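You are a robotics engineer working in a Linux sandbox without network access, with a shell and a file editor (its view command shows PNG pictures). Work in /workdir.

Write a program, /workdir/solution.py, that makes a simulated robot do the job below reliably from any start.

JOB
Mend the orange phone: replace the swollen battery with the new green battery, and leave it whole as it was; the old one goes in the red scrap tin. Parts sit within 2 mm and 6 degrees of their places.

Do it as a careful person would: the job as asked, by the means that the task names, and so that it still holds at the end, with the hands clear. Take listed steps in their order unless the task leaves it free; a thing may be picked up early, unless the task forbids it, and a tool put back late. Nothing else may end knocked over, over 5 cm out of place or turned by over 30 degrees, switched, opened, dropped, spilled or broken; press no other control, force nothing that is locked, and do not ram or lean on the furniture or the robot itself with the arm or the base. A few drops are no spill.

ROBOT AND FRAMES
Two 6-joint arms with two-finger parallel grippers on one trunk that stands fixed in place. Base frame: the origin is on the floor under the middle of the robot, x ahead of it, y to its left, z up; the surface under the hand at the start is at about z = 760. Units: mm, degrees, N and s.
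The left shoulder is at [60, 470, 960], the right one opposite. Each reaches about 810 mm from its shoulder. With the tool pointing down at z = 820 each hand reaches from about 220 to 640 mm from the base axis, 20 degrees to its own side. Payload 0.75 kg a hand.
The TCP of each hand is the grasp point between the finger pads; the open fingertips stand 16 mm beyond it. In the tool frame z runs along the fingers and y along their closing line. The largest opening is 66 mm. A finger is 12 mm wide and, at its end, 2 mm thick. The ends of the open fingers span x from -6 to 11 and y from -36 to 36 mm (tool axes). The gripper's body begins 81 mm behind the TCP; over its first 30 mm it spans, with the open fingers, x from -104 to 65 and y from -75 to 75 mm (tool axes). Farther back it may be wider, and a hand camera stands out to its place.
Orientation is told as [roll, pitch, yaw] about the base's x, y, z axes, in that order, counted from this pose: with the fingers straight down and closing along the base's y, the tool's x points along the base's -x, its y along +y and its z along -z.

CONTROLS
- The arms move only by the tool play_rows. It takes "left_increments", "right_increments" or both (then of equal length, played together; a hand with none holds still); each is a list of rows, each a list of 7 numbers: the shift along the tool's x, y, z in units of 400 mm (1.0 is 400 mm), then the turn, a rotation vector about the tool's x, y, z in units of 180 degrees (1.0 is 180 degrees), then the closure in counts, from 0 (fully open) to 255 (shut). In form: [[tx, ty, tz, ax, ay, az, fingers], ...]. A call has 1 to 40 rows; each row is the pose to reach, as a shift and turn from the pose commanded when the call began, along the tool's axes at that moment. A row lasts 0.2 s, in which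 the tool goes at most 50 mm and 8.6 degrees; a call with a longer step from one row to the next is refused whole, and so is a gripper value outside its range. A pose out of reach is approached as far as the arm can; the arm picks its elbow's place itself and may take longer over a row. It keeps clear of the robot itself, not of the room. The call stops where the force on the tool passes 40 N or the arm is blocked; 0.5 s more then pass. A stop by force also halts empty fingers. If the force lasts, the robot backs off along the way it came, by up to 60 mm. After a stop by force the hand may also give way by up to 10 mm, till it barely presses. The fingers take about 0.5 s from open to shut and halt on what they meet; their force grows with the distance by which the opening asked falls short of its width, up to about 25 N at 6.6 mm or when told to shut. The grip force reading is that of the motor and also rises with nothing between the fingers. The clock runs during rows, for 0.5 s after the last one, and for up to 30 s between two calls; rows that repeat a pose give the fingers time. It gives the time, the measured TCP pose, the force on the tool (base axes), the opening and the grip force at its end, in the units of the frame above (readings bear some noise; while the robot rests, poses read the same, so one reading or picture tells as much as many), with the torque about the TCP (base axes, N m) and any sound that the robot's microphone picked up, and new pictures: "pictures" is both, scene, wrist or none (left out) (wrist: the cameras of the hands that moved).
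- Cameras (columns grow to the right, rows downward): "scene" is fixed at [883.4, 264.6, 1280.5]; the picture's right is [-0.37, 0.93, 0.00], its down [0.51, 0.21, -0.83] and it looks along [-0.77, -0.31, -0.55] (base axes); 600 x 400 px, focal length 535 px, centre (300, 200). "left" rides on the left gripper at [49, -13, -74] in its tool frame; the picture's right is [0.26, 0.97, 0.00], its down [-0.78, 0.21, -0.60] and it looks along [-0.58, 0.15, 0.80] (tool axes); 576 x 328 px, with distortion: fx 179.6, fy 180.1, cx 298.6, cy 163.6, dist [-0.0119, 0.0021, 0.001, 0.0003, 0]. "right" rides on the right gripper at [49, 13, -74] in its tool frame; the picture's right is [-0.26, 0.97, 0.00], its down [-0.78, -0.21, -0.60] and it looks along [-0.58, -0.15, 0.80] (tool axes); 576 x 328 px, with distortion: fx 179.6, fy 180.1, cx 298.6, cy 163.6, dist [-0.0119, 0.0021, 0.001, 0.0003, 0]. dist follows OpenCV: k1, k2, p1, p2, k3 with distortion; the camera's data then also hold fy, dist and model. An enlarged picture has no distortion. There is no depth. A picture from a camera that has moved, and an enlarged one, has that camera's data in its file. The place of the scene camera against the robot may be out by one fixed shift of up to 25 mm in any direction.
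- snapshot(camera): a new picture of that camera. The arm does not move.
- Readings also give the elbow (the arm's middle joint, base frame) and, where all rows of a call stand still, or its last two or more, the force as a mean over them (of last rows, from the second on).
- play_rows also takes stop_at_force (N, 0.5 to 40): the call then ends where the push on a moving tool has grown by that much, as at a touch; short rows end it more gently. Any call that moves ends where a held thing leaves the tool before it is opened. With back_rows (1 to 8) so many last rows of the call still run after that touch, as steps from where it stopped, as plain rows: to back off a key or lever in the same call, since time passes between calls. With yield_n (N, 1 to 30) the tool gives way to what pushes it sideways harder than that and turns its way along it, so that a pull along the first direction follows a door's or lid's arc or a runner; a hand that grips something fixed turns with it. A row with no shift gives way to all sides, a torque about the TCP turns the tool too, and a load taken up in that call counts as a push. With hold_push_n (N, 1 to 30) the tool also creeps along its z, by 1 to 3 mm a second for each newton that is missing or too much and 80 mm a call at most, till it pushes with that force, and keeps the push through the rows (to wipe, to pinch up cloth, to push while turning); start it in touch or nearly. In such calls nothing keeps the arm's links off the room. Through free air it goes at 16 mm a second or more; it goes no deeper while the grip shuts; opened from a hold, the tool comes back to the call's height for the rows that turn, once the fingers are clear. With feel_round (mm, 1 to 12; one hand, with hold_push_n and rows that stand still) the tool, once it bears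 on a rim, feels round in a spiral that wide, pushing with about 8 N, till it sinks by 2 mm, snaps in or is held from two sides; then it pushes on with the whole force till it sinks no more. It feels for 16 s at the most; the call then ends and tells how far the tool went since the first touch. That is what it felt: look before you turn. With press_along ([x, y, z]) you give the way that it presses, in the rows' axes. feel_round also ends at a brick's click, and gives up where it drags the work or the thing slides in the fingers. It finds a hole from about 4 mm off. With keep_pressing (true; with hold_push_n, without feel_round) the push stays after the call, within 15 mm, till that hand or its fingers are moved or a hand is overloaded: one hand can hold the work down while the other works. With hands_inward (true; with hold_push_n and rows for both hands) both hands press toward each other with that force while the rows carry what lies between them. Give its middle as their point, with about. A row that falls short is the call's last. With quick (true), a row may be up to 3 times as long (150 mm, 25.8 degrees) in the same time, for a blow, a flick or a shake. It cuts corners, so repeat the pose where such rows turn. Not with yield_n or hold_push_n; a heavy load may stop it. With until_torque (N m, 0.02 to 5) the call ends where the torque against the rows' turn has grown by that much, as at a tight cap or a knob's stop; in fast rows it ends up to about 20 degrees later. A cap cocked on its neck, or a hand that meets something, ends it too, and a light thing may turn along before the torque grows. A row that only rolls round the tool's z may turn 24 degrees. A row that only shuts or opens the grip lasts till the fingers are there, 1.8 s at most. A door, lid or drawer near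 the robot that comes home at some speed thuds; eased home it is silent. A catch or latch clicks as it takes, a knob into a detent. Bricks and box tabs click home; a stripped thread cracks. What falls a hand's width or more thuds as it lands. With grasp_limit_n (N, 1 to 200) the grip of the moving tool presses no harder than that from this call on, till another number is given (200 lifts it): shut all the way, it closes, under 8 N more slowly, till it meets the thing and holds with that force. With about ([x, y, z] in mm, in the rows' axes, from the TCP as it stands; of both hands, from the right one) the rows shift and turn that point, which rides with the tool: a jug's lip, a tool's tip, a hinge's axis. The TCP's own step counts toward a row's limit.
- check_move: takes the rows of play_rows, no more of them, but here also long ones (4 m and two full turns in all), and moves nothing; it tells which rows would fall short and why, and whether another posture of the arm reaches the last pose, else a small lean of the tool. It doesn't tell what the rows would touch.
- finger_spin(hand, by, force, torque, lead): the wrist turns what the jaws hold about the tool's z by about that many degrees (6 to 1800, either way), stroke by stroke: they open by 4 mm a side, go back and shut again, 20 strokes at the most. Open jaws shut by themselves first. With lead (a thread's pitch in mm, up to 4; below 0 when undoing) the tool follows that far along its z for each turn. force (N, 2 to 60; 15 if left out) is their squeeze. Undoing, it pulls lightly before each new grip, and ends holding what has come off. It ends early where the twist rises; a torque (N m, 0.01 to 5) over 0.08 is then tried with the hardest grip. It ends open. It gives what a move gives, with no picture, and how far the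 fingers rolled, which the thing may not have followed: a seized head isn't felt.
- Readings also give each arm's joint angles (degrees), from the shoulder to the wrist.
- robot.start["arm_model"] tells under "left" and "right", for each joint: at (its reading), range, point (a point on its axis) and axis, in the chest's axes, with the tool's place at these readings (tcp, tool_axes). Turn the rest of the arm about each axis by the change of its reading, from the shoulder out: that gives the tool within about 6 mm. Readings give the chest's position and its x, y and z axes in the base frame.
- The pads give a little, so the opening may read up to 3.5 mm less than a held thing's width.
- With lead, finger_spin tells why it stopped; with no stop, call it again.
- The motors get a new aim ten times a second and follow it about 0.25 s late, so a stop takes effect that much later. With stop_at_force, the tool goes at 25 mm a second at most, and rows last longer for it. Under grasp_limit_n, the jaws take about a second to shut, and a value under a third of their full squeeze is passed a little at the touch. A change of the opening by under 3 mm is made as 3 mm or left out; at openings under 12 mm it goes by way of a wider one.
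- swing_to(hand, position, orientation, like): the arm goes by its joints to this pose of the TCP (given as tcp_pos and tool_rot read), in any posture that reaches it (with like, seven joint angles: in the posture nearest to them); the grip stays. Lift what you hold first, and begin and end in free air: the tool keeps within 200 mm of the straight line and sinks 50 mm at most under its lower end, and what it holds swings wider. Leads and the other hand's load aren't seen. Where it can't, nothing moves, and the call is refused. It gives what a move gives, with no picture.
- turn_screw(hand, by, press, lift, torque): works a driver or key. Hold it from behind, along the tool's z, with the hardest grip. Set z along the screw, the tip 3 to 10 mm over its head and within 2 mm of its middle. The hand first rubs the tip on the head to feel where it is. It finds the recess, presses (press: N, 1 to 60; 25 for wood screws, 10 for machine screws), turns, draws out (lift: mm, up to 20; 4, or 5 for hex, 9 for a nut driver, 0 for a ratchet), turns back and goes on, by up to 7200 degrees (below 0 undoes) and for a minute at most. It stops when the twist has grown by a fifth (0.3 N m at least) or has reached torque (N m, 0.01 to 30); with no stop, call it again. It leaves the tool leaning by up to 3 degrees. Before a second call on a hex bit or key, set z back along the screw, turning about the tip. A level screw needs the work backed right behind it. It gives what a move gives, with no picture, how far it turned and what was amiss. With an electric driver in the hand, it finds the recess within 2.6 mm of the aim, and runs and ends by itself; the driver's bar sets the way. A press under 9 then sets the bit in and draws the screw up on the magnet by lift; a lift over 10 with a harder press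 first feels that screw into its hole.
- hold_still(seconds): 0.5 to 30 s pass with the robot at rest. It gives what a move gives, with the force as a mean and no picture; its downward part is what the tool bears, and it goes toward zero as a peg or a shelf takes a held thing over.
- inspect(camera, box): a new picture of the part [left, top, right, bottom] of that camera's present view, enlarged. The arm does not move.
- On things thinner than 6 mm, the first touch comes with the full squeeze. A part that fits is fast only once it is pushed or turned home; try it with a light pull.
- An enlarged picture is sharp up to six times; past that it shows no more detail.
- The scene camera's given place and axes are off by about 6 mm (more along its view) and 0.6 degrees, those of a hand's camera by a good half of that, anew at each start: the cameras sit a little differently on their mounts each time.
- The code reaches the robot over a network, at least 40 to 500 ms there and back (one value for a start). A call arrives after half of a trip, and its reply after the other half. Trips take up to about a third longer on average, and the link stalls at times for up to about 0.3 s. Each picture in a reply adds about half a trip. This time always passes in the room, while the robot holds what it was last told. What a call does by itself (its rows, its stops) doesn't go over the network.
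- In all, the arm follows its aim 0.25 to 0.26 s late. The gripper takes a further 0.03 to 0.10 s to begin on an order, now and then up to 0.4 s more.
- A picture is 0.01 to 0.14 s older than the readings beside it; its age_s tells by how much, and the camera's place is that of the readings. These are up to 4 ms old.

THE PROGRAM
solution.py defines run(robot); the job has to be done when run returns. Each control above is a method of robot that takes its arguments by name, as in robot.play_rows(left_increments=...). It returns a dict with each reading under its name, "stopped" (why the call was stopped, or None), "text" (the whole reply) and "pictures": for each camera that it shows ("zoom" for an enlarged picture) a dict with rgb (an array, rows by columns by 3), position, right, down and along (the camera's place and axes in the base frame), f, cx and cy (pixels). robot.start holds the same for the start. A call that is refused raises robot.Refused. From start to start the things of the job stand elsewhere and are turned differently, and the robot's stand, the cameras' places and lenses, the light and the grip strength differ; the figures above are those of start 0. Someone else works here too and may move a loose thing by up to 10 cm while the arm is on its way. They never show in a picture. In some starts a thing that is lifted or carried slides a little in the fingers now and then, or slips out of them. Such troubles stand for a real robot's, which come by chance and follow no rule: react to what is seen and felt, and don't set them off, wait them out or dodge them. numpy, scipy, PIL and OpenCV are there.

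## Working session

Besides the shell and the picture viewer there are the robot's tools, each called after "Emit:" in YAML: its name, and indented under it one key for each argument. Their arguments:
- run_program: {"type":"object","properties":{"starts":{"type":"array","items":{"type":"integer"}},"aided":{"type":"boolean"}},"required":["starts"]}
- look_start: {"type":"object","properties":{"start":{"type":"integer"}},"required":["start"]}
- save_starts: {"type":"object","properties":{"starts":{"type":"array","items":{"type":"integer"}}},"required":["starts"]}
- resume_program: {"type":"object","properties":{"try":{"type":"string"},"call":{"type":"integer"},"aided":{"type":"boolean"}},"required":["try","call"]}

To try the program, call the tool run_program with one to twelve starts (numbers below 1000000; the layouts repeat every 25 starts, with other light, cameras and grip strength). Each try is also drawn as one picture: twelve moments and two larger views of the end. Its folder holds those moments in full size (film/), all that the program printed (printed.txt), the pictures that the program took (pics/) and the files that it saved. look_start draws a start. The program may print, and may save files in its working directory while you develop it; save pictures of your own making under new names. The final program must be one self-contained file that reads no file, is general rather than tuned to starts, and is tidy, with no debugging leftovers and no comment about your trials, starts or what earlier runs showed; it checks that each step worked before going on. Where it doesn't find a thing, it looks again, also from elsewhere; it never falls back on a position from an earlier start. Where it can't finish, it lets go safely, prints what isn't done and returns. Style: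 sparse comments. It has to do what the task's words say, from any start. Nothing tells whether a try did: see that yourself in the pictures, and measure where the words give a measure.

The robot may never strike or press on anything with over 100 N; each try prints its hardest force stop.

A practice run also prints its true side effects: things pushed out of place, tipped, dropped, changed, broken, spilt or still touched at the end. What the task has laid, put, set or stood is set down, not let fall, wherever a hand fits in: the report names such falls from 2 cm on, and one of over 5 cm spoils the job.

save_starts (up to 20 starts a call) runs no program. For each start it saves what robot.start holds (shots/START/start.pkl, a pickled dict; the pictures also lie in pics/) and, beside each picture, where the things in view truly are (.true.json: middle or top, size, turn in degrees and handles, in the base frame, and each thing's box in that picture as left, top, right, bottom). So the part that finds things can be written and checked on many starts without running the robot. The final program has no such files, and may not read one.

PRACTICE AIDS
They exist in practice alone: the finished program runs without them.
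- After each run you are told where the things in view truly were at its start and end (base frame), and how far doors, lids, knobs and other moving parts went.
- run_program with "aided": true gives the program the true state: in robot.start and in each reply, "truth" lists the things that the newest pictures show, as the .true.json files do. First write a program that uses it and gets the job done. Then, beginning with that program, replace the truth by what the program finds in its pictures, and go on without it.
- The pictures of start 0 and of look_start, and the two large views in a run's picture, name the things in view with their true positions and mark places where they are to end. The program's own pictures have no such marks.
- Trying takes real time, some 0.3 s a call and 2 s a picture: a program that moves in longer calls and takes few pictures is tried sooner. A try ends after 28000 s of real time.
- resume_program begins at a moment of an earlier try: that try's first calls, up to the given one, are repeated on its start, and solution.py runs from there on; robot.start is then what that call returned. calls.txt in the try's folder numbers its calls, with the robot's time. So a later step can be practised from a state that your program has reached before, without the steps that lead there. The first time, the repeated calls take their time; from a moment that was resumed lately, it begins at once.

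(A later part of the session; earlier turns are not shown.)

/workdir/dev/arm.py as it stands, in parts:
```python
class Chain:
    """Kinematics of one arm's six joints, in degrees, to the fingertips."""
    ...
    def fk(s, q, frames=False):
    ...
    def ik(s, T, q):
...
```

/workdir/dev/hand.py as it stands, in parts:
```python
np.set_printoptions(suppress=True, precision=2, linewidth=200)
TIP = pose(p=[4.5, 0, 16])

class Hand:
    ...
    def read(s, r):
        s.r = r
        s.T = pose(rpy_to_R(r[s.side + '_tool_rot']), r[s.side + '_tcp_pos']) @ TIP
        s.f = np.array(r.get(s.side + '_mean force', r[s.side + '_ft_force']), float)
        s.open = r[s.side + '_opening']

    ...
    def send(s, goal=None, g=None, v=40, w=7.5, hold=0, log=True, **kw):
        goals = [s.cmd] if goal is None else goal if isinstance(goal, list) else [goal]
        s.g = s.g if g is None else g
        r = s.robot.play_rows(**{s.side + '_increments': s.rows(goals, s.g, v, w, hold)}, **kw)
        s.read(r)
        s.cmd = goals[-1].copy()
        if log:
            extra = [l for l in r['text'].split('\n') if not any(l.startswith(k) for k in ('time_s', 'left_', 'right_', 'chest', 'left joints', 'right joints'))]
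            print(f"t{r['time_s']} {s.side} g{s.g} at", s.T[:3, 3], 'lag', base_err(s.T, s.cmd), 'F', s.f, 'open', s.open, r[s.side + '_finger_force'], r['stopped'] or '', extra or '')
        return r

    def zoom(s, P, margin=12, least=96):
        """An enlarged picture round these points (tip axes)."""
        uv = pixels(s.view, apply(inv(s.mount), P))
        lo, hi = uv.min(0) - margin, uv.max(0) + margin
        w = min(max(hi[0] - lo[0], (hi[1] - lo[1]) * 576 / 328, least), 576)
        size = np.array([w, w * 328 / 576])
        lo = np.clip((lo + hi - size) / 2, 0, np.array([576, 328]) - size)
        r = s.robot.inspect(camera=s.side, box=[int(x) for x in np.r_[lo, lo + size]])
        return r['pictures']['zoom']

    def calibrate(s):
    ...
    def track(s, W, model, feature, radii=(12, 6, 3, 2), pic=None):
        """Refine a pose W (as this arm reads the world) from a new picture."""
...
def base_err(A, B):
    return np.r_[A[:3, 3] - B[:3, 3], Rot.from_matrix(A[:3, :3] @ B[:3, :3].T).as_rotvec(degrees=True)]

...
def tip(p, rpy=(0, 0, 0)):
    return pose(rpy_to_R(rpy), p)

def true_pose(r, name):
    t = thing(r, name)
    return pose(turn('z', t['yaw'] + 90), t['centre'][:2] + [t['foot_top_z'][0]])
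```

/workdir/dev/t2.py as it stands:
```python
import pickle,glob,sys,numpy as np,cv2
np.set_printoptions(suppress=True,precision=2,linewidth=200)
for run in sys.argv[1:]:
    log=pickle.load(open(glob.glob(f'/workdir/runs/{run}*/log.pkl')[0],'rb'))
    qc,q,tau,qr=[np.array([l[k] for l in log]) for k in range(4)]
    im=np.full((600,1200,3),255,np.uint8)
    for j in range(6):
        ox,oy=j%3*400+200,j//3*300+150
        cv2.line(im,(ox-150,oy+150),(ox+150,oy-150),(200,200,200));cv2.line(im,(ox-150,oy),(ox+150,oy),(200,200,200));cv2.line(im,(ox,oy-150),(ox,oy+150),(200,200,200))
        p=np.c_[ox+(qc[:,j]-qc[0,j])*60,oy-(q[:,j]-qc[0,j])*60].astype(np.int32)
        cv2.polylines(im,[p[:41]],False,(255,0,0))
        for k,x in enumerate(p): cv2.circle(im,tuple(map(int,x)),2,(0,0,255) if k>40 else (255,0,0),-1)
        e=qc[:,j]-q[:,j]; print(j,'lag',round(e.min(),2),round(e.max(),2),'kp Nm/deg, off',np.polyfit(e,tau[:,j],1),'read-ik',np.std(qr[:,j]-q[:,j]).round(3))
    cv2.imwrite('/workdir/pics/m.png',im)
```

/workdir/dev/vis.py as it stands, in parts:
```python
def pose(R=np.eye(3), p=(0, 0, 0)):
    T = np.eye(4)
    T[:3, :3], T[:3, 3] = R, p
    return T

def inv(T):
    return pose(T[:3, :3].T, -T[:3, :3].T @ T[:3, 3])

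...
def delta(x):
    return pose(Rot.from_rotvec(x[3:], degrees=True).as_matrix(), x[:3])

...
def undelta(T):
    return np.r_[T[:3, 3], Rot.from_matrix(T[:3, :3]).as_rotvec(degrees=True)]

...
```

Emit:
run_program:
  starts: [0,1,4]
  aided: true

```text
start 0: the program ran to its end; ended at 66 s after 51 calls; force stops 0; side effects: none; picture: runs/008_start0/film.png
truly, at the start (base frame, mm): orange phone middle [422.0, 54.0, 767.0], turned -109.0 degrees; new green battery middle [419.0, -75.0, 779.0], turned -59.0 degrees; orange battery door middle [408.0, 59.0, 772.0], turned -109.0 degrees; red scrap tin top [437.0, 191.0, 764.0], turned -97.0 degrees; battery rest middle [419.0, -75.0, 768.0], turned -59.0 degrees; red scrap tin middle [437.0, 191.0, 771.0], turned -97.0 degrees; star screwdriver middle [612.0, -102.0, 765.0], turned 1.0 degrees; flat screwdriver middle [612.0, -74.0, 765.0], turned 4.0 degrees; cross-head screwdriver middle [612.0, -130.0, 765.0], turned -2.0 degrees
truly, at the end (base frame, mm): orange phone middle [422.0, 54.0, 767.0], turned -109.0 degrees; new green battery middle [419.0, -75.0, 779.0], turned -59.0 degrees; orange battery door middle [408.0, 59.0, 772.0], turned -109.0 degrees; red scrap tin top [437.0, 191.0, 764.0], turned -97.0 degrees; red scrap tin middle [437.0, 191.0, 771.0], turned -97.0 degrees; battery rest middle [419.0, -75.0, 768.0], turned -59.0 degrees; plastic pry tool middle [610.0, -35.0, 762.0], turned 2.0 degrees; flat screwdriver middle [612.0, -74.0, 765.0], turned 4.0 degrees; scrap circuit board middle [613.0, 155.0, 765.0], turned -87.0 degrees; star screwdriver middle [612.0, -102.0, 765.0], turned 1.0 degrees; scrap tray middle [610.0, 210.0, 775.0], turned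 -87.0 degrees; scrap circuit board middle [610.0, 211.0, 765.0], turned -87.0 degrees; cross-head screwdriver middle [612.0, -130.0, 765.0], turned -2.0 degrees; black test lead plug middle [595.0, -474.0, 797.0], turned -90.0 degrees; cleaning brush middle [620.0, -195.0, 768.0], turned 0.0 degrees; scrap circuit board middle [607.0, 267.0, 765.0], turned -87.0 degrees
t2.3 right g0 at [ 379.96 -327.3   905.39] lag [-0.04  2.7   5.39  0.7  -0.2   0.  ] F [ 0.  -0.7  1.5] open 66.0 0.1  
t5.1 left g0 at [389.36  64.25 830.53] lag [-4.28  0.49  0.53  0.32  0.31 -0.  ] F [-2.52  3.26  0.27] open 66.0 0.0  
[50.33 42.19 66.57  0.02 71.29 31.27]

start 1: the program ran to its end; ended at 68 s after 51 calls; force stops 0; side effects: none; picture: runs/008_start1/film.png
truly, at the start (base frame, mm): orange phone middle [401.0, 51.0, 767.0], turned -93.0 degrees; new green battery middle [378.0, -91.0, 779.0], turned -107.0 degrees; orange battery door middle [386.0, 52.0, 772.0], turned -93.0 degrees; red scrap tin top [416.0, 177.0, 764.0], turned 42.0 degrees; battery rest middle [378.0, -91.0, 768.0], turned -107.0 degrees; red scrap tin middle [416.0, 177.0, 771.0], turned 42.0 degrees
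truly, at the end (base frame, mm): orange phone middle [401.0, 51.0, 767.0], turned -93.0 degrees; new green battery middle [378.0, -91.0, 779.0], turned -107.0 degrees; orange battery door middle [386.0, 52.0, 772.0], turned -93.0 degrees; red scrap tin top [416.0, 177.0, 764.0], turned 42.0 degrees; red scrap tin middle [416.0, 177.0, 771.0], turned 42.0 degrees; battery rest middle [378.0, -91.0, 768.0], turned -107.0 degrees; flat screwdriver middle [662.0, -74.0, 765.0], turned 4.0 degrees; plastic pry tool middle [660.0, -35.0, 762.0], turned 2.0 degrees; scrap circuit board middle [663.0, 155.0, 765.0], turned -87.0 degrees; star screwdriver middle [662.0, -102.0, 765.0], turned 1.0 degrees; black test lead plug middle [645.0, -474.0, 797.0], turned -90.0 degrees; cross-head screwdriver middle [662.0, -130.0, 765.0], turned -2.0 degrees; scrap tray middle [660.0, 210.0, 775.0], turned -87.0 degrees; scrap circuit board middle [660.0, 211.0, 765.0], turned -87.0 degrees; red test lead plug middle [645.0, -506.0, 797.0], turned -90.0 degrees; cleaning brush middle [670.0, -195.0, 768.0], turned 0.0 degrees
truly, parts that move: multimeter dial turns from 0 (shut) to 100 (open) degrees: 0 at the start, 0 to 0 on the way, 0 at the end
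t2.3 right g0 at [ 379.76 -327.14  902.89] lag [-0.24  2.86  2.89  0.6  -0.2   0.1 ] F [0.2 0.1 1.3] open 66.0 0.1  
t5.0 left g0 at [371.3   56.15 831.43] lag [0.26 3.58 1.43 0.52 0.38 0.4 ] F [-2.34  3.52  0.12] open 66.0 0.0  
[52.91 40.92 69.01  0.04 70.1  49.85]

start 4: the program ran to its end; ended at 54 s after 51 calls; force stops 0; side effects: none; picture: runs/008_start4/film.png
truly, at the start (base frame, mm): orange phone middle [425.0, 42.0, 767.0], turned -72.0 degrees; new green battery middle [408.0, -69.0, 779.0], turned -75.0 degrees; orange battery door middle [410.0, 37.0, 772.0], turned -72.0 degrees; red scrap tin top [464.0, 205.0, 764.0], turned -100.0 degrees; battery rest middle [408.0, -69.0, 768.0], turned -75.0 degrees; red scrap tin middle [464.0, 205.0, 771.0], turned -100.0 degrees; flat screwdriver middle [612.0, -74.0, 765.0], turned 4.0 degrees; star screwdriver middle [612.0, -102.0, 765.0], turned 1.0 degrees; cross-head screwdriver middle [612.0, -130.0, 765.0], turned -2.0 degrees; plastic pry tool middle [610.0, -35.0, 762.0], turned 2.0 degrees; cleaning brush middle [620.0, -195.0, 768.0], turned 0.0 degrees; scrap tray middle [610.0, 210.0, 775.0], turned -87.0 degrees; scrap circuit board middle [613.0, 155.0, 765.0], turned -87.0 degrees; scrap circuit board middle [610.0, 211.0, 765.0], turned -87.0 degrees; scrap circuit board middle [607.0, 267.0, 765.0], turned -87.0 degrees; small steel dish middle [650.0, -275.0, 774.0], turned -90.0 degrees
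truly, at the end (base frame, mm): orange phone middle [425.0, 42.0, 767.0], turned -72.0 degrees; new green battery middle [408.0, -69.0, 779.0], turned -75.0 degrees; orange battery door middle [410.0, 37.0, 772.0], turned -72.0 degrees; red scrap tin top [464.0, 205.0, 764.0], turned -100.0 degrees; battery rest middle [408.0, -69.0, 768.0], turned -75.0 degrees; red scrap tin middle [464.0, 205.0, 771.0], turned -100.0 degrees; flat screwdriver middle [612.0, -74.0, 765.0], turned 4.0 degrees; plastic pry tool middle [610.0, -35.0, 762.0], turned 2.0 degrees; star screwdriver middle [612.0, -102.0, 765.0], turned 1.0 degrees; scrap circuit board middle [613.0, 155.0, 765.0], turned -87.0 degrees; scrap tray middle [610.0, 210.0, 775.0], turned -87.0 degrees; black test lead plug middle [595.0, -474.0, 797.0], turned -90.0 degrees; scrap circuit board middle [610.0, 211.0, 765.0], turned -87.0 degrees; cleaning brush middle [620.0, -195.0, 768.0], turned 0.0 degrees; small steel dish middle [650.0, -275.0, 774.0], turned -90.0 degrees; scrap circuit board middle [607.0, 267.0, 765.0], turned -87.0 degrees
t2.2 right g0 at [ 381.08 -327.38  896.56] lag [ 1.08  2.62 -3.44  0.    0.8  -0.2 ] F [3.7 2.3 0. ] open 66.0 0.1  
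t4.8 left g0 at [398.9   34.36 832.6 ] lag [2.43 1.63 2.6  0.19 0.06 0.  ] F [-3.03  4.03 -0.47] open 66.0 0.0  
[51.96 47.75 56.14  0.05 76.12 69.91]
```

```bash
cd /workdir; ls runs; python3 dev/t2.py 010 009 008
```

```text
002_start1
004_start0
005_start0
006_start0
007_start0
008_start0
008_start1
008_start4Traceback (most recent call last):
  File "/workdir/dev/t2.py", line 4, in <module>
    log=pickle.load(open(glob.glob(f'/workdir/runs/{run}*/log.pkl')[0],'rb'))
                         ~~~~~~~~~~~~~~~~~~~~~~~~~~~~~~~~~~~~~~~~~~^^^
IndexError: list index out of range
```

View /workdir/pics/m.png

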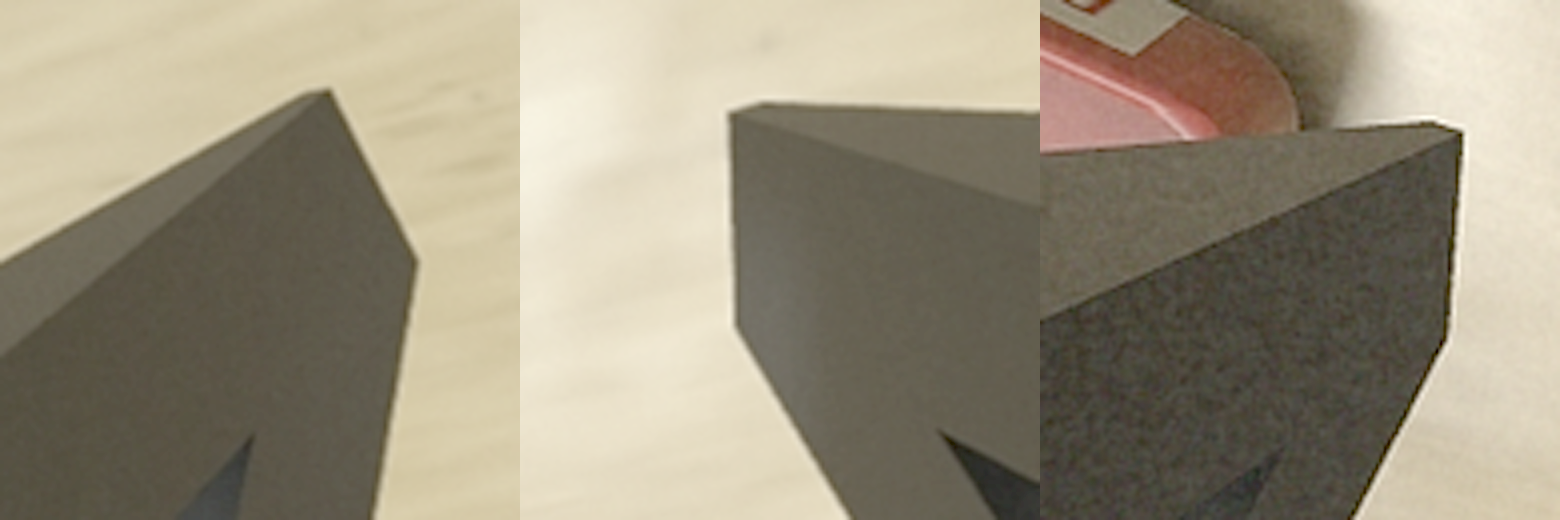

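```bash
cd /workdir; python3 dev/t2.py 008_start4 008_start1 008_start0
```

```text
0 lag -0.21 0.3 kp Nm/deg, off [-0.12 -0.03] read-ik 0.028
1 lag -2.29 0.5 kp Nm/deg, off [0.22 0.36] read-ik 0.048
2 lag -0.42 1.67 kp Nm/deg, off [-1.73  1.04] read-ik 0.077
3 lag -0.47 0.44 kp Nm/deg, off [-0.1  -0.02] read-ik 0.031
4 lag -0.98 0.12 kp Nm/deg, off [1.51 0.56] read-ik 0.065
5 lag -0.48 0.43 kp Nm/deg, off [-0.09  0.  ] read-ik 0.046
0 lag -0.23 0.26 kp Nm/deg, off [-0.36 -0.02] read-ik 0.032
1 lag -1.91 0.41 kp Nm/deg, off [0.26 0.35] read-ik 0.045
2 lag -0.48 1.38 kp Nm/deg, off [-2.27  0.79] read-ik 0.065
3 lag -0.31 0.58 kp Nm/deg, off [-0.2   0.01] read-ik 0.051
4 lag -1.03 0.26 kp Nm/deg, off [1.64 0.41] read-ik 0.063
5 lag -0.54 0.25 kp Nm/deg, off [-0.07 -0.01] read-ik 0.044
0 lag -0.31 0.17 kp Nm/deg, off [-0.37 -0.07] read-ik 0.033
1 lag -2.12 0.35 kp Nm/deg, off [0.25 0.32] read-ik 0.046
2 lag -0.54 1.66 kp Nm/deg, off [-1.59  0.53] read-ik 0.072
3 lag -0.64 0.29 kp Nm/deg, off [-0.14 -0.05] read-ik 0.038
4 lag -1.14 0.28 kp Nm/deg, off [1.49 0.33] read-ik 0.066
5 lag -0.32 0.34 kp Nm/deg, off [-0.02  0.  ] read-ik 0.047
```

View /workdir/pics/m.png

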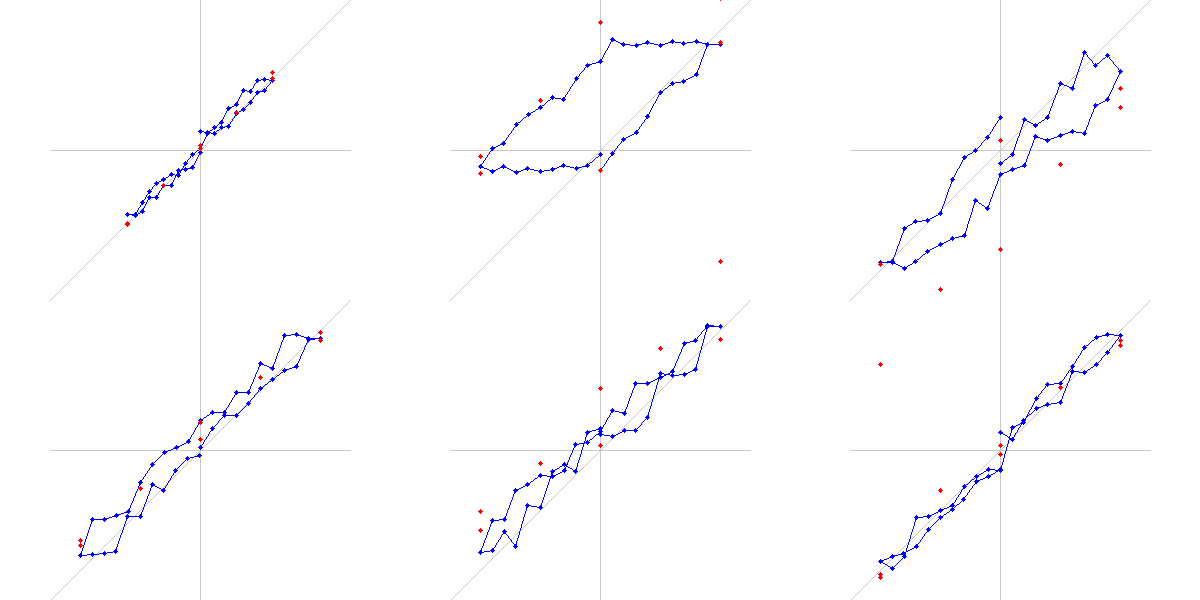

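```bash
cd /workdir; cat > dev/e1.py <<'EOF'
import pickle
BAND = np.array([0.15, 1.0, 0.4, 0.15, 0.15, 0.12])
def run(robot):
    st = robot.start
    L = Hand(robot, 'left', st); R = Hand(robot, 'right', st)
    C = Chain(st, 'left')
    W = true_pose(st, 'orange phone')
    R.send(tip([380, -330, 900]))
    G0 = W @ tip([-30, 0, 70])
    L.send(G0, hold=2)
    rng = np.random.default_rng(0)
    qc = C.ik(L.cmd, C.at); q = C.ik(L.T, qc)
    print('single joints')
    for j in (0, 1, 2, 4):
        out = []
        for d in [1.5] + [0.1] * 6:
            qc[j] += d
            L.send([C.fk(qc - np.eye(6)[j] * d * k) for k in (0.67, 0.33, 0)], log=False)
            q1 = C.ik(L.T, qc); out.append(q1 - q); q = q1
        print(j); print(np.array(out).T)
    print('play feedback')
    s = np.zeros(6)
    for k in range(5):
        G = G0 @ delta(np.r_[rng.uniform(-5, 5, 3), rng.uniform(-1, 1, 3)]); qg = C.ik(G, qc); errs = []
        for it in range(8):
            e = qg - q
            act = np.abs(e) > np.array([0.04, 0.04, 0.08, 0.15, 0.12, 0.2])
            d = np.where(act, e * 0.8 + (np.sign(e) * BAND - s) * 0.7, 0)
            L.send([C.fk(qc + d * k) for k in (0.33, 0.67, 1)], log=False); qc = qc + d
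            q1 = C.ik(L.T, qc)
            s = np.clip(s + d - (q1 - q), -BAND, BAND); q = q1
            errs.append(base_err(L.T, G)[:3])
        print(np.array(errs).T)
    print('dither')
    for k in range(8):
        G = G0 @ delta(np.r_[rng.uniform(-5, 5, 3), rng.uniform(-1, 1, 3)]); qg = C.ik(G, qc)
        amp = np.linspace(1.5, 0, 16)
        L.send([C.fk(qg + BAND * a * (-1) ** i) for i, a in enumerate(amp) for _ in (0, 1)], log=False)
        print(base_err(L.T, G), qg - C.ik(L.T, qg))
EOF
cat dev/base.py dev/vis.py dev/hand.py dev/arm.py dev/e1.py > solution.py
```

```text
(no output)
```

Emit:
run_program:
  starts: [0]
  aided: true

```text
start 0: the program ran to its end; ended at 159 s after 78 calls; force stops 0; side effects: none; picture: runs/009_start0/film.png
truly, at the start (base frame, mm): orange phone middle [422.0, 54.0, 767.0], turned -109.0 degrees; new green battery middle [419.0, -75.0, 779.0], turned -59.0 degrees; orange battery door middle [408.0, 59.0, 772.0], turned -109.0 degrees; red scrap tin top [437.0, 191.0, 764.0], turned -97.0 degrees; battery rest middle [419.0, -75.0, 768.0], turned -59.0 degrees; red scrap tin middle [437.0, 191.0, 771.0], turned -97.0 degrees; star screwdriver middle [612.0, -102.0, 765.0], turned 1.0 degrees; flat screwdriver middle [612.0, -74.0, 765.0], turned 4.0 degrees; cross-head screwdriver middle [612.0, -130.0, 765.0], turned -2.0 degrees
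truly, at the end (base frame, mm): orange phone middle [422.0, 54.0, 767.0], turned -109.0 degrees; new green battery middle [419.0, -75.0, 779.0], turned -59.0 degrees; orange battery door middle [408.0, 59.0, 772.0], turned -109.0 degrees; red scrap tin top [437.0, 191.0, 764.0], turned -97.0 degrees; red scrap tin middle [437.0, 191.0, 771.0], turned -97.0 degrees; battery rest middle [419.0, -75.0, 768.0], turned -59.0 degrees; scrap circuit board middle [613.0, 155.0, 765.0], turned -87.0 degrees; plastic pry tool middle [610.0, -35.0, 762.0], turned 2.0 degrees; flat screwdriver middle [612.0, -74.0, 765.0], turned 4.0 degrees; star screwdriver middle [612.0, -102.0, 765.0], turned 1.0 degrees; scrap tray middle [610.0, 210.0, 775.0], turned -87.0 degrees; scrap circuit board middle [610.0, 211.0, 765.0], turned -87.0 degrees; black test lead plug middle [595.0, -474.0, 797.0], turned -90.0 degrees; cross-head screwdriver middle [612.0, -130.0, 765.0], turned -2.0 degrees; scrap circuit board middle [607.0, 267.0, 765.0], turned -87.0 degrees; red test lead plug middle [595.0, -506.0, 797.0], turned -90.0 degrees
  0.11  0.17  0.01  0.03  0.05]
 [-0.03  0.07  0.04 -0.07  0.12 -0.03 -0.  ]
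 [ 0.07 -0.14 -0.08  0.12 -0.12  0.09  0.  ]
 [-0.02  0.07 -0.    0.    0.11  0.   -0.  ]
 [-0.26 -0.21  0.04 -0.06  0.17 -0.06 -0.  ]
 [-0.2  -0.03 -0.09  0.17 -0.42  0.03 -0.05]]
1
[[ 0.27 -0.    0.01  0.   -0.01  0.01 -0.  ]
 [ 1.22 -0.    0.42 -0.01  0.01  0.02 -0.  ]
 [-0.11  0.   -0.08  0.07 -0.02 -0.03  0.  ]
 [-0.17  0.   -0.01  0.   -0.    0.    0.  ]
 [ 0.16 -0.    0.02 -0.05  0.01  0.02 -0.  ]
 [ 0.42 -0.    0.01  0.   -0.01  0.01 -0.  ]]
2
[[-0.02 -0.    0.01 -0.    0.01 -0.   -0.01]
 [ 0.22 -0.   -0.01 -0.01  0.   -0.    0.04]
 [ 1.25  0.    0.25  0.04  0.03  0.    0.21]
 [-0.07  0.    0.02 -0.    0.   -0.    0.03]
 [-0.26 -0.   -0.02  0.2  -0.04 -0.   -0.02]
 [ 0.08 -0.   -0.   -0.41  0.01  0.    0.08]]
4
[[-0.02  0.01  0.   -0.03  0.    0.01  0.  ]
 [ 0.23 -0.    0.   -0.01  0.   -0.    0.  ]
 [-0.07  0.08 -0.    0.01 -0.   -0.05 -0.  ]
 [ 0.16 -0.03 -0.    0.09 -0.   -0.02 -0.  ]
 [ 1.85  0.06  0.   -0.06  0.    0.42  0.  ]
 [-0.24  0.02  0.   -0.06  0.   -0.    0.  ]]
play feedback
[[ -5.9   -0.59   1.28   1.21   0.21  -0.49  -0.28  -0.63]
 [  4.07   1.25  -0.77  -0.83   0.24   0.67   0.79  -0.63]
 [-16.36  -1.61   1.56   3.92   1.03   1.57   0.47   0.57]]
[[ 0.07 -0.67 -0.91  0.97 -0.09 -1.02 -0.8  -0.07]
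 [-1.25 -0.38  0.14 -0.48  0.83  0.92  0.48 -0.03]
 [-1.98 -0.58 -0.21 -1.24 -1.41 -0.6  -0.11  0.59]]
[[ 1.31  0.69  0.39  0.39 -0.41 -0.83 -0.65  0.51]
 [ 2.31 -0.18 -0.38 -0.38  0.25  0.18 -0.64 -1.81]
 [ 1.63  1.05  1.05  1.05 -1.91 -1.4  -1.33  0.14]]
[[-1.05  0.29  0.8   0.58  0.38  0.38  0.24  0.05]
 [ 0.07 -0.29 -0.05 -0.04  0.26  0.26  0.15  0.38]
 [-3.59  0.3   1.1   1.11  0.81  0.81  0.62 -0.38]]
[[-0.01 -0.9  -0.22  1.5  -0.71 -0.17 -0.71  0.21]
 [ 1.36 -0.87  1.18 -1.18  0.77  1.71  1.16 -0.42]
 [-2.57 -0.79  0.61  0.67 -1.06 -1.17 -1.16 -1.  ]]
dither
[-2.07  0.17 -3.49  0.34  0.57  0.22] [-0.07 -0.45  0.12 -0.23 -0.29 -0.22]
[-2.28 -0.41 -2.69  0.22  0.62 -0.06] [-0.08 -0.42  0.23 -0.35 -0.38  0.09]
[-1.94 -0.48 -4.48  0.48  0.52  0.04] [-0.16 -0.71  0.41 -0.1  -0.4  -0.17]
[-1.84  2.17 -5.87  0.81  0.95  0.  ] [ 0.08 -0.84  0.36 -0.21 -0.75  0.14]
[-1.48  1.63 -4.96  0.6   0.89  0.1 ] [ 0.11 -0.73  0.36 -0.32 -0.66  0.11]
[-2.64  0.9  -5.84  0.67  0.83 -0.16] [-0.07 -0.77  0.24 -0.22 -0.52  0.15]
[-0.53 -2.18 -2.2   0.13  0.31  0.05] [-0.13 -0.7   0.86 -0.17 -0.46 -0.13]
[-2.14  1.15 -2.62  0.4   0.66 -0.11] [ 0.   -0.31  0.03 -0.26 -0.45  0.2 ]
```

```bash
cd /workdir; head -33 runs/009*/printed.txt
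```

```text
t2.3 right g0 at [ 379.98 -327.2   905.58] lag [-0.02  2.8   5.58  0.7  -0.3  -0.1 ] F [ 0.  -0.7  1.6] open 66.0 0.1  
t5.1 left g0 at [389.96  63.45 830.73] lag [-3.68 -0.32  0.73  0.32  0.31  0.1 ] F [-2.45  3.21  0.27] open 66.0 0.0  
single joints
0
[[ 1.19 -0.01  0.11  0.17  0.01  0.03  0.05]
 [-0.03  0.07  0.04 -0.07  0.12 -0.03 -0.  ]
 [ 0.07 -0.14 -0.08  0.12 -0.12  0.09  0.  ]
 [-0.02  0.07 -0.    0.    0.11  0.   -0.  ]
 [-0.26 -0.21  0.04 -0.06  0.17 -0.06 -0.  ]
 [-0.2  -0.03 -0.09  0.17 -0.42  0.03 -0.05]]
1
[[ 0.27 -0.    0.01  0.   -0.01  0.01 -0.  ]
 [ 1.22 -0.    0.42 -0.01  0.01  0.02 -0.  ]
 [-0.11  0.   -0.08  0.07 -0.02 -0.03  0.  ]
 [-0.17  0.   -0.01  0.   -0.    0.    0.  ]
 [ 0.16 -0.    0.02 -0.05  0.01  0.02 -0.  ]
 [ 0.42 -0.    0.01  0.   -0.01  0.01 -0.  ]]
2
[[-0.02 -0.    0.01 -0.    0.01 -0.   -0.01]
 [ 0.22 -0.   -0.01 -0.01  0.   -0.    0.04]
 [ 1.25  0.    0.25  0.04  0.03  0.    0.21]
 [-0.07  0.    0.02 -0.    0.   -0.    0.03]
 [-0.26 -0.   -0.02  0.2  -0.04 -0.   -0.02]
 [ 0.08 -0.   -0.   -0.41  0.01  0.    0.08]]
4
[[-0.02  0.01  0.   -0.03  0.    0.01  0.  ]
 [ 0.23 -0.    0.   -0.01  0.   -0.    0.  ]
 [-0.07  0.08 -0.    0.01 -0.   -0.05 -0.  ]
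 [ 0.16 -0.03 -0.    0.09 -0.   -0.02 -0.  ]
 [ 1.85  0.06  0.   -0.06  0.    0.42  0.  ]
 [-0.24  0.02  0.   -0.06  0.   -0.    0.  ]]
play feedback
[[ -5.9   -0.59   1.28   1.21   0.21  -0.49  -0.28  -0.63]
```

```bash
cd /workdir; python3 - <<'EOF'
s=open('dev/hand.py').read()
s=s.replace('''        s.g = 0
        pic''','''        s.g = 0
        s.chain = Chain(robot.start, side) if 'arm_model' in robot.start else pickle.load(open('/workdir/dev/chain.pkl', 'rb'))[side]
        s.q = np.array(r[side + '_joint angles'])[s.chain.use]
        s.qc = s.q.copy()
        s.slack = np.zeros(6)
        pic''')
s=s.replace('''        s.cmd = goals[-1].copy()
''','''        s.cmd = goals[-1].copy()
        q = np.array(r[s.side + '_joint angles'])[s.chain.use]
        q = s.chain.ik(s.T, q)
        qc = s.chain.ik(s.cmd, q)
        if qc is None or r['stopped']:
            print('   command lost')
            s.cmd, qc = s.T.copy(), q.copy()
            s.slack = np.zeros(6)
        else:
            s.slack = np.clip(s.slack + qc - s.qc - (q - s.q), -BAND, BAND)
        s.q, s.qc = q, qc
''')
s=s.replace('''    def zoom(s''','''    def nudge(s, G, gain=0.8, **kw):
        e = s.chain.ik(G, s.q) - s.q
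        d = np.where(np.abs(e) > DEAD, e * gain + (np.sign(e) * BAND - s.slack) * 0.7, 0)
        return s.send(s.chain.fk(s.qc + d), **kw)

    def settle(s, G, tol=(0.5, 0.5, 0.5), tries=12, **kw):
        for k in range(tries):
            e = undelta(inv(G) @ s.T)
            if np.all(np.abs(e[:3]) < tol) and np.abs(e[3:]).max() < 1:
                break
            s.nudge(G, gain=0.9 if k == 0 else 0.7, log=False, **kw)
        print('   settled', k, undelta(inv(G) @ s.T), 'F', s.f)

    def zoom(s''')
s=s.replace('TIP = pose(p=[4.5, 0, 16])','''import pickle
TIP = pose(p=[4.5, 0, 16])
BAND = np.array([0.15, 1.0, 0.4, 0.15, 0.15, 0.12])
DEAD = np.array([0.04, 0.04, 0.08, 0.15, 0.12, 0.25])

def shut(mm):
    return int(round(255 * (1 - mm / 66)))

def show(r, names=('orange phone', 'orange battery door', 'swollen battery', 'new green battery')):
    print('   truth:', ' | '.join(f"{t['name'].split()[-1]} {t['centre']} y{t['yaw']} t{t['tilt']} {t['size']}" for t in r.get('truth', []) if t['name'] in names and 'centre' in t))
''')
open('dev/hand.py','w').write(s)
EOF
cat > dev/e1.py <<'EOF'
def run(robot):
    st = robot.start
    L = Hand(robot, 'left', st); R = Hand(robot, 'right', st)
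    W = true_pose(st, 'orange phone')
    R.send(tip([380, -330, 900]))
    L.send(W @ tip([-30, 0, 90]), hold=2)
    L.calibrate()
    W = L.track(W, phone_model, orangeness, (20, 12, 6, 3, 2))
    L.send(W @ tip([-30, 0, 30]), hold=2)
    L.settle(W @ tip([-30, 0, 25]), tol=(1, 1, 1))
    W = L.track(W, phone_model, orangeness)
    L.settle(W @ tip([-30, 0, 10]), g=shut(60))
    W = L.track(W, phone_model, orangeness)
    r = L.send(g=255, hold=6, grasp_limit_n=15, pictures='both'); show(r)
    W = L.track(W, phone_model, orangeness)
    G = L.T.copy()
    for k in range(1, 4):
        L.nudge(pose(p=-4 * k * W[:3, 0]) @ G, pictures='both'); show(L.r)
        L.track(W, phone_model, orangeness)
    G = L.T.copy()
    for k in range(1, 3):
        L.nudge(pose(p=[0, 0, 6 * k]) @ G, pictures='both'); show(L.r)
        L.track(W, phone_model, orangeness)
EOF
cat dev/base.py dev/vis.py dev/hand.py dev/arm.py dev/e1.py > solution.py
```

```text
(no output)
```

Emit:
run_program:
  starts: [0]
  aided: true

```text
start 0: the program ran to its end; ended at 41 s after 38 calls; force stops 0; side effects: rp cover is still touched; picture: runs/010_start0/film.png
truly, at the start (base frame, mm): orange phone middle [422.0, 54.0, 767.0], turned -109.0 degrees; new green battery middle [419.0, -75.0, 779.0], turned -59.0 degrees; orange battery door middle [408.0, 59.0, 772.0], turned -109.0 degrees; red scrap tin top [437.0, 191.0, 764.0], turned -97.0 degrees; battery rest middle [419.0, -75.0, 768.0], turned -59.0 degrees; red scrap tin middle [437.0, 191.0, 771.0], turned -97.0 degrees; star screwdriver middle [612.0, -102.0, 765.0], turned 1.0 degrees; flat screwdriver middle [612.0, -74.0, 765.0], turned 4.0 degrees; cross-head screwdriver middle [612.0, -130.0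, 765.0], turned -2.0 degrees
truly, at the end (base frame, mm): orange phone middle [409.0, 59.0, 777.0], turned -109.0 degrees; new green battery middle [419.0, -75.0, 779.0], turned -59.0 degrees; orange battery door middle [395.0, 64.0, 781.0], turned -109.0 degrees; red scrap tin top [437.0, 191.0, 764.0], turned -97.0 degrees; red scrap tin middle [437.0, 191.0, 771.0], turned -97.0 degrees; battery rest middle [419.0, -75.0, 768.0], turned -59.0 degrees; scrap circuit board middle [613.0, 155.0, 765.0], turned -87.0 degrees; plastic pry tool middle [610.0, -35.0, 762.0], turned 2.0 degrees; flat screwdriver middle [612.0, -74.0, 765.0], turned 4.0 degrees; star screwdriver middle [612.0, -102.0, 765.0], turned 1.0 degrees; scrap tray middle [610.0, 210.0, 775.0], turned -87.0 degrees; scrap circuit board middle [610.0, 211.0, 765.0], turned -87.0 degrees; black test lead plug middle [595.0, -474.0, 797.0], turned -90.0 degrees; cross-head screwdriver middle [612.0, -130.0, 765.0], turned -2.0 degrees; scrap circuit board middle [607.0, 267.0, 765.0], turned -87.0 degrees; cleaning brush middle [620.0, -195.0, 768.0], turned 0.0 degrees
 0.22  -0.31   0.32] q 0.94 0.16
   settled 11 [-0.49 -0.19 -0.72 -0.02 -0.02 -0.01] F [-3.1  3.7  0.3]
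   seen: tip in object [-28.98   0.01  11.21   0.24   0.52   0.17] q 0.93 0.15
t31.4 left g255 at [394.56  64.93 769.81] lag [-0.87 -0.57  2.07  0.04  0.19  0.02] F [-1.58  2.28  0.7 ] open 49.1 14.2  
   truth: phone [422.0, 54.0, 767.0] y-109.0 t0 [48.0, 112.0, 14.0] | battery [419.0, -75.0, 779.0] y-59.0 t0 [34.0, 53.0, 5.0] | door [408.0, 59.0, 772.0] y-109.0 t0 [50.0, 82.0, 5.0]
   seen: tip in object [-30.01  -0.01  10.75   0.15   0.02  -0.02] q 0.85 0.15
t33.1 left g255 at [394.39  65.02 769.7 ] lag [ 1.09  0.59 -7.99  0.73  0.68  0.19] F [ 3.8 -4.9  0.6] open 49.1 14.3  
   truth: phone [422.0, 54.0, 767.0] y-109.0 t0 [48.0, 112.0, 14.0] | battery [419.0, -75.0, 779.0] y-59.0 t0 [34.0, 53.0, 5.0] | door [408.0, 59.0, 772.0] y-109.0 t0 [50.0, 82.0, 5.0]
   seen: tip in object [-30.39   0.03  10.86  -0.23  -0.13  -0.06] q 0.9 0.16
t34.9 left g255 at [388.68  69.92 769.8 ] lag [ 1.03  3.01 -8.24  0.72  0.66  0.1 ] F [ 3.5 -4.7 -0.2] open 49.1 14.4  
   truth: phone [416.0, 59.0, 767.0] y-109.0 t0 [48.0, 112.0, 14.0] | battery [419.0, -75.0, 779.0] y-59.0 t0 [34.0, 53.0, 5.0] | door [402.0, 63.0, 772.0] y-109.0 t0 [50.0, 82.0, 5.0]
   seen: tip in object [-30.34   0.01  10.76  -0.25  -0.1   -0.05] q 0.9 0.16
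t36.6 left g255 at [384.16  71.43 769.71] lag [ 1.59  3.32 -8.49  0.68  0.67  0.13] F [ 3.8 -4.   0.2] open 49.1 14.1  
   truth: phone [412.0, 60.0, 767.0] y-109.0 t0 [48.0, 112.0, 14.0] | battery [419.0, -75.0, 779.0] y-59.0 t0 [34.0, 53.0, 5.0] | door [398.0, 65.0, 772.0] y-109.0 t0 [50.0, 82.0, 5.0]
   seen: tip in object [-40.06  -0.04  10.62   1.56   0.39  -0.01] q 0.53 0.13
t38.4 left g255 at [380.07  71.27 770.65] lag [ -3.03   3.79 -14.94   1.38   1.2   -0.09] F [ 0.6 -1.  -2.9] open 49.1 14.5  
   truth: phone [408.0, 60.0, 768.0] y-109.0 t1 [48.0, 112.0, 14.0] | battery [419.0, -75.0, 779.0] y-59.0 t0 [34.0, 53.0, 5.0] | door [394.0, 65.0, 772.0] y-109.0 t1 [50.0, 82.0, 5.0]
   seen: tip in object [-44.46  -0.04  10.89   1.58   0.75  -0.02] q 0.49 0.13
t40.2 left g255 at [381.2   70.2  779.63] lag [ -5.01   2.2  -14.85   1.52   1.33  -0.11] F [ 0.4  0.5 -3. ] open 49.1 13.8  
   truth: phone [409.0, 59.0, 777.0] y-109.0 t0 [48.0, 112.0, 14.0] | battery [419.0, -75.0, 779.0] y-59.0 t0 [34.0, 53.0, 5.0] | door [395.0, 64.0, 781.0] y-109.0 t0 [50.0, 82.0, 5.0]
   seen: tip in object [-37.43  -0.54   5.64   0.19  -6.19   0.61] q 0.57 0.15
```

```bash
cd /workdir; head -12 runs/010*/printed.txt; ls runs/010*/pics | grep png | tr '\n' ' '
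```

```text
t2.3 right g0 at [ 379.96 -327.3   905.39] lag [-0.04  2.7   5.39  0.7  -0.2   0.  ] F [ 0.  -0.7  1.5] open 66.0 0.1  
t4.9 left g0 at [391.45  65.93 849.03] lag [-2.18  2.16 -0.97  0.32  0.31  0.3 ] F [-2.53  3.32  0.06] open 66.0 0.0  
left calib [-0.26  2.1   0.68 -0.4   0.    0.22] 0.85 0.12
   seen: tip in object [-33.05   0.09  90.23  -1.65   1.1    4.19] q 0.96 0.15
t7.6 left g0 at [397.32  64.49 793.24] lag [ 1.78 -1.77  4.37 -0.59 -0.12  0.41] F [ 0.46 -0.71  1.06] open 66.0 0.0  
   settled 7 [ 0.57 -0.44  0.27 -0.11  0.17 -0.11] F [-3.1  3.2  0.3]
   seen: tip in object [-29.94   1.03  24.57   0.22  -0.31   0.32] q 0.94 0.16
   settled 11 [-0.49 -0.19 -0.72 -0.02 -0.02 -0.01] F [-3.1  3.7  0.3]
   seen: tip in object [-28.98   0.01  11.21   0.24   0.52   0.17] q 0.93 0.15
t31.4 left g255 at [394.56  64.93 769.81] lag [-0.87 -0.57  2.07  0.04  0.19  0.02] F [-1.58  2.28  0.7 ] open 49.1 14.2  
   truth: phone [422.0, 54.0, 767.0] y-109.0 t0 [48.0, 112.0, 14.0] | battery [419.0, -75.0, 779.0] y-59.0 t0 [34.0, 53.0, 5.0] | door [408.0, 59.0, 772.0] y-109.0 t0 [50.0, 82.0, 5.0]
   seen: tip in object [-30.01  -0.01  10.75   0.15   0.02  -0.02] q 0.85 0.15
000_left.png 000_right.png 000_scene.png 003_zoom.png 005_zoom.png 015_zoom.png 031_zoom.png 032_left.png 032_scene.png 033_zoom.png 034_left.png 034_scene.png 035_zoom.png 036_left.png 036_scene.png 037_zoom.png 038_left.png 038_scene.png 039_zoom.png 040_left.png 040_scene.png 041_zoom.png 042_left.png 042_scene.png 043_zoom.png 
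```

```bash
cd /workdir; cat > dev/e1.py <<'EOF'
def run(robot):
    st = robot.start
    L = Hand(robot, 'left', st); R = Hand(robot, 'right', st)
    W = true_pose(st, 'orange phone')
    R.send(tip([380, -330, 900]))
    L.send(W @ tip([-30, 0, 90]), hold=2)
    L.calibrate()
    W = L.track(W, phone_model, orangeness, (20, 12, 6, 3, 2))
    L.send(W @ tip([-30, 0, 30]), hold=2)
    L.settle(W @ tip([-30, 0, 25]), tol=(1, 1, 1))
    W = L.track(W, phone_model, orangeness)
    L.settle(W @ tip([-30, 0, 10]), g=shut(60), tol=(1, 1, 0.7))
    r = L.send(g=255, hold=6, grasp_limit_n=200, pictures='wrist'); show(r)
    W = L.track(W, phone_model, orangeness)
    for k in range(4):
        L.send(pose(p=[0, 0, -5]) @ L.cmd, hold=3)
    L.track(W, phone_model, orangeness)
    for k in range(6):
        L.send(pose(p=-4 * W[:3, 0]) @ L.cmd, hold=3, pictures='wrist'); show(L.r)
    L.track(W, phone_model, orangeness)
EOF
cat dev/base.py dev/vis.py dev/hand.py dev/arm.py dev/e1.py > solution.py
```

```text
(no output)
```

Emit:
run_program:
  starts: [0]
  aided: true

```text
start 0: the program ran to its end; ended at 41 s after 31 calls; force stops 0; side effects: rp cover is still touched; picture: runs/011_start0/film.png
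truly, at the start (base frame, mm): orange phone middle [422.0, 54.0, 767.0], turned -109.0 degrees; new green battery middle [419.0, -75.0, 779.0], turned -59.0 degrees; orange battery door middle [408.0, 59.0, 772.0], turned -109.0 degrees; red scrap tin top [437.0, 191.0, 764.0], turned -97.0 degrees; battery rest middle [419.0, -75.0, 768.0], turned -59.0 degrees; red scrap tin middle [437.0, 191.0, 771.0], turned -97.0 degrees; star screwdriver middle [612.0, -102.0, 765.0], turned 1.0 degrees; flat screwdriver middle [612.0, -74.0, 765.0], turned 4.0 degrees; cross-head screwdriver middle [612.0, -130.0, 765.0], turned -2.0 degrees
truly, at the end (base frame, mm): orange phone middle [417.0, 55.0, 767.0], turned -108.0 degrees; new green battery middle [419.0, -75.0, 779.0], turned -59.0 degrees; orange battery door middle [403.0, 60.0, 772.0], turned -108.0 degrees; red scrap tin top [437.0, 191.0, 764.0], turned -97.0 degrees; red scrap tin middle [437.0, 191.0, 771.0], turned -97.0 degrees; battery rest middle [419.0, -75.0, 768.0], turned -59.0 degrees; plastic pry tool middle [610.0, -35.0, 762.0], turned 2.0 degrees; scrap circuit board middle [613.0, 155.0, 765.0], turned -87.0 degrees; flat screwdriver middle [612.0, -74.0, 765.0], turned 4.0 degrees; star screwdriver middle [612.0, -102.0, 765.0], turned 1.0 degrees; scrap tray middle [610.0, 210.0, 775.0], turned -87.0 degrees; scrap circuit board middle [610.0, 211.0, 765.0], turned -87.0 degrees; cross-head screwdriver middle [612.0, -130.0, 765.0], turned -2.0 degrees; black test lead plug middle [595.0, -474.0, 797.0], turned -90.0 degrees; cleaning brush middle [620.0, -195.0, 768.0], turned 0.0 degrees; small steel dish middle [650.0, -275.0, 774.0], turned -90.0 degrees
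.6 left g255 at [395.09  64.02 769.56] lag [-1.66 -0.9   7.2  -0.04  0.19  0.02] F [-3.83  5.03  7.4 ] open 48.9 25.6  
t26.2 left g255 at [396.55  62.63 768.94] lag [-0.2  -2.28 11.58 -0.34 -0.01  0.01] F [-4.5   5.94 12.92] open 48.9 25.5  
t27.8 left g255 at [398.56  60.13 768.6 ] lag [ 1.81 -4.79 16.24 -0.72 -0.39  0.01] F [-5.14  6.23 17.76] open 49.0 24.5  
t29.4 left g255 at [400.49  57.55 767.95] lag [ 3.74 -7.37 20.59 -1.37 -0.88 -0.  ] F [-3.75  4.21 19.45] open 49.0 25.2  
   seen: tip in object [-29.34  -0.09   9.63  -1.02  -1.53  -0.34] q 0.95 0.15
t31.5 left g255 at [400.66  57.22 767.82] lag [ 7.6  -9.25 20.49 -1.8  -1.13 -0.02] F [-0.33  0.26 19.67] open 49.0 25.3  
   truth: phone [428.0, 46.0, 767.0] y-108.0 t0 [48.0, 112.0, 14.0] | battery [419.0, -75.0, 779.0] y-59.0 t0 [34.0, 53.0, 5.0] | door [414.0, 51.0, 772.0] y-108.0 t0 [50.0, 82.0, 5.0]
t33.3 left g255 at [400.41  57.36 767.57] lag [ 11.03 -10.66  20.28  -2.35  -1.65   0.07] F [ 5.35 -5.74 15.1 ] open 48.9 25.5  
   truth: phone [428.0, 46.0, 767.0] y-108.0 t0 [48.0, 112.0, 14.0] | battery [419.0, -75.0, 779.0] y-59.0 t0 [34.0, 53.0, 5.0] | door [414.0, 51.0, 772.0] y-108.0 t0 [50.0, 82.0, 5.0]
t35.0 left g255 at [397.93  59.64 767.47] lag [12.24 -9.94 20.2  -2.38 -1.75  0.27] F [ 5.95 -5.71 14.61] open 48.9 24.9  
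   truth: phone [426.0, 49.0, 767.0] y-108.0 t0 [48.0, 112.0, 14.0] | battery [419.0, -75.0, 779.0] y-59.0 t0 [34.0, 53.0, 5.0] | door [411.0, 53.0, 772.0] y-108.0 t0 [50.0, 82.0, 5.0]
t36.8 left g255 at [395.56  61.42 767.26] lag [13.55 -9.71 20.03 -2.42 -1.84  0.36] F [ 5.92 -5.69 15.12] open 48.9 24.4  
   truth: phone [424.0, 51.0, 767.0] y-108.0 t0 [48.0, 112.0, 14.0] | battery [419.0, -75.0, 779.0] y-59.0 t0 [34.0, 53.0, 5.0] | door [409.0, 55.0, 772.0] y-108.0 t0 [50.0, 82.0, 5.0]
t38.5 left g255 at [392.93  63.63 766.87] lag [14.6  -9.06 19.67 -2.38 -1.75  0.47] F [ 5.72 -5.04 15.31] open 48.9 24.8  
   truth: phone [421.0, 53.0, 767.0] y-108.0 t0 [48.0, 112.0, 14.0] | battery [419.0, -75.0, 779.0] y-59.0 t0 [34.0, 53.0, 5.0] | door [407.0, 57.0, 772.0] y-108.0 t0 [50.0, 82.0, 5.0]
t40.3 left g255 at [388.73  66.43 766.67] lag [14.09 -7.81 19.5  -2.38 -1.75  0.47] F [ 5.36 -5.02 14.74] open 48.9 25.4  
   truth: phone [417.0, 55.0, 767.0] y-108.0 t0 [48.0, 112.0, 14.0] | battery [419.0, -75.0, 779.0] y-59.0 t0 [34.0, 53.0, 5.0] | door [403.0, 60.0, 772.0] y-108.0 t0 [50.0, 82.0, 5.0]
   seen: tip in object [-30.71  -0.08   7.54  -1.69  -3.46  -0.18] q 0.9 0.18
```

```bash
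cd /workdir; sed -n 8,18p runs/011*/printed.txt
```

```text
   settled 3 [-0.04 -0.77 -0.66  0.02 -0.16  0.1 ] F [-2.8  2.3  1.4]
t22.3 left g255 at [394.89  64.12 769.66] lag [-1.86 -0.8   2.3  -0.04  0.19  0.02] F [-2.77  3.37  1.39] open 48.9 24.5  
   truth: phone [423.0, 53.0, 767.0] y-109.0 t0 [48.0, 112.0, 14.0] | battery [419.0, -75.0, 779.0] y-59.0 t0 [34.0, 53.0, 5.0] | door [409.0, 58.0, 772.0] y-109.0 t0 [50.0, 82.0, 5.0]
   seen: tip in object [-29.89  -0.05  10.63   0.13  -0.16  -0.32] q 0.89 0.14
t24.6 left g255 at [395.09  64.02 769.56] lag [-1.66 -0.9   7.2  -0.04  0.19  0.02] F [-3.83  5.03  7.4 ] open 48.9 25.6  
t26.2 left g255 at [396.55  62.63 768.94] lag [-0.2  -2.28 11.58 -0.34 -0.01  0.01] F [-4.5   5.94 12.92] open 48.9 25.5  
t27.8 left g255 at [398.56  60.13 768.6 ] lag [ 1.81 -4.79 16.24 -0.72 -0.39  0.01] F [-5.14  6.23 17.76] open 49.0 24.5  
t29.4 left g255 at [400.49  57.55 767.95] lag [ 3.74 -7.37 20.59 -1.37 -0.88 -0.  ] F [-3.75  4.21 19.45] open 49.0 25.2  
   seen: tip in object [-29.34  -0.09   9.63  -1.02  -1.53  -0.34] q 0.95 0.15
t31.5 left g255 at [400.66  57.22 767.82] lag [ 7.6  -9.25 20.49 -1.8  -1.13 -0.02] F [-0.33  0.26 19.67] open 49.0 25.3  
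   truth: phone [428.0, 46.0, 767.0] y-108.0 t0 [48.0, 112.0, 14.0] | battery [419.0, -75.0, 779.0] y-59.0 t0 [34.0, 53.0, 5.0] | door [414.0, 51.0, 772.0] y-108.0 t0 [50.0, 82.0, 5.0]
```

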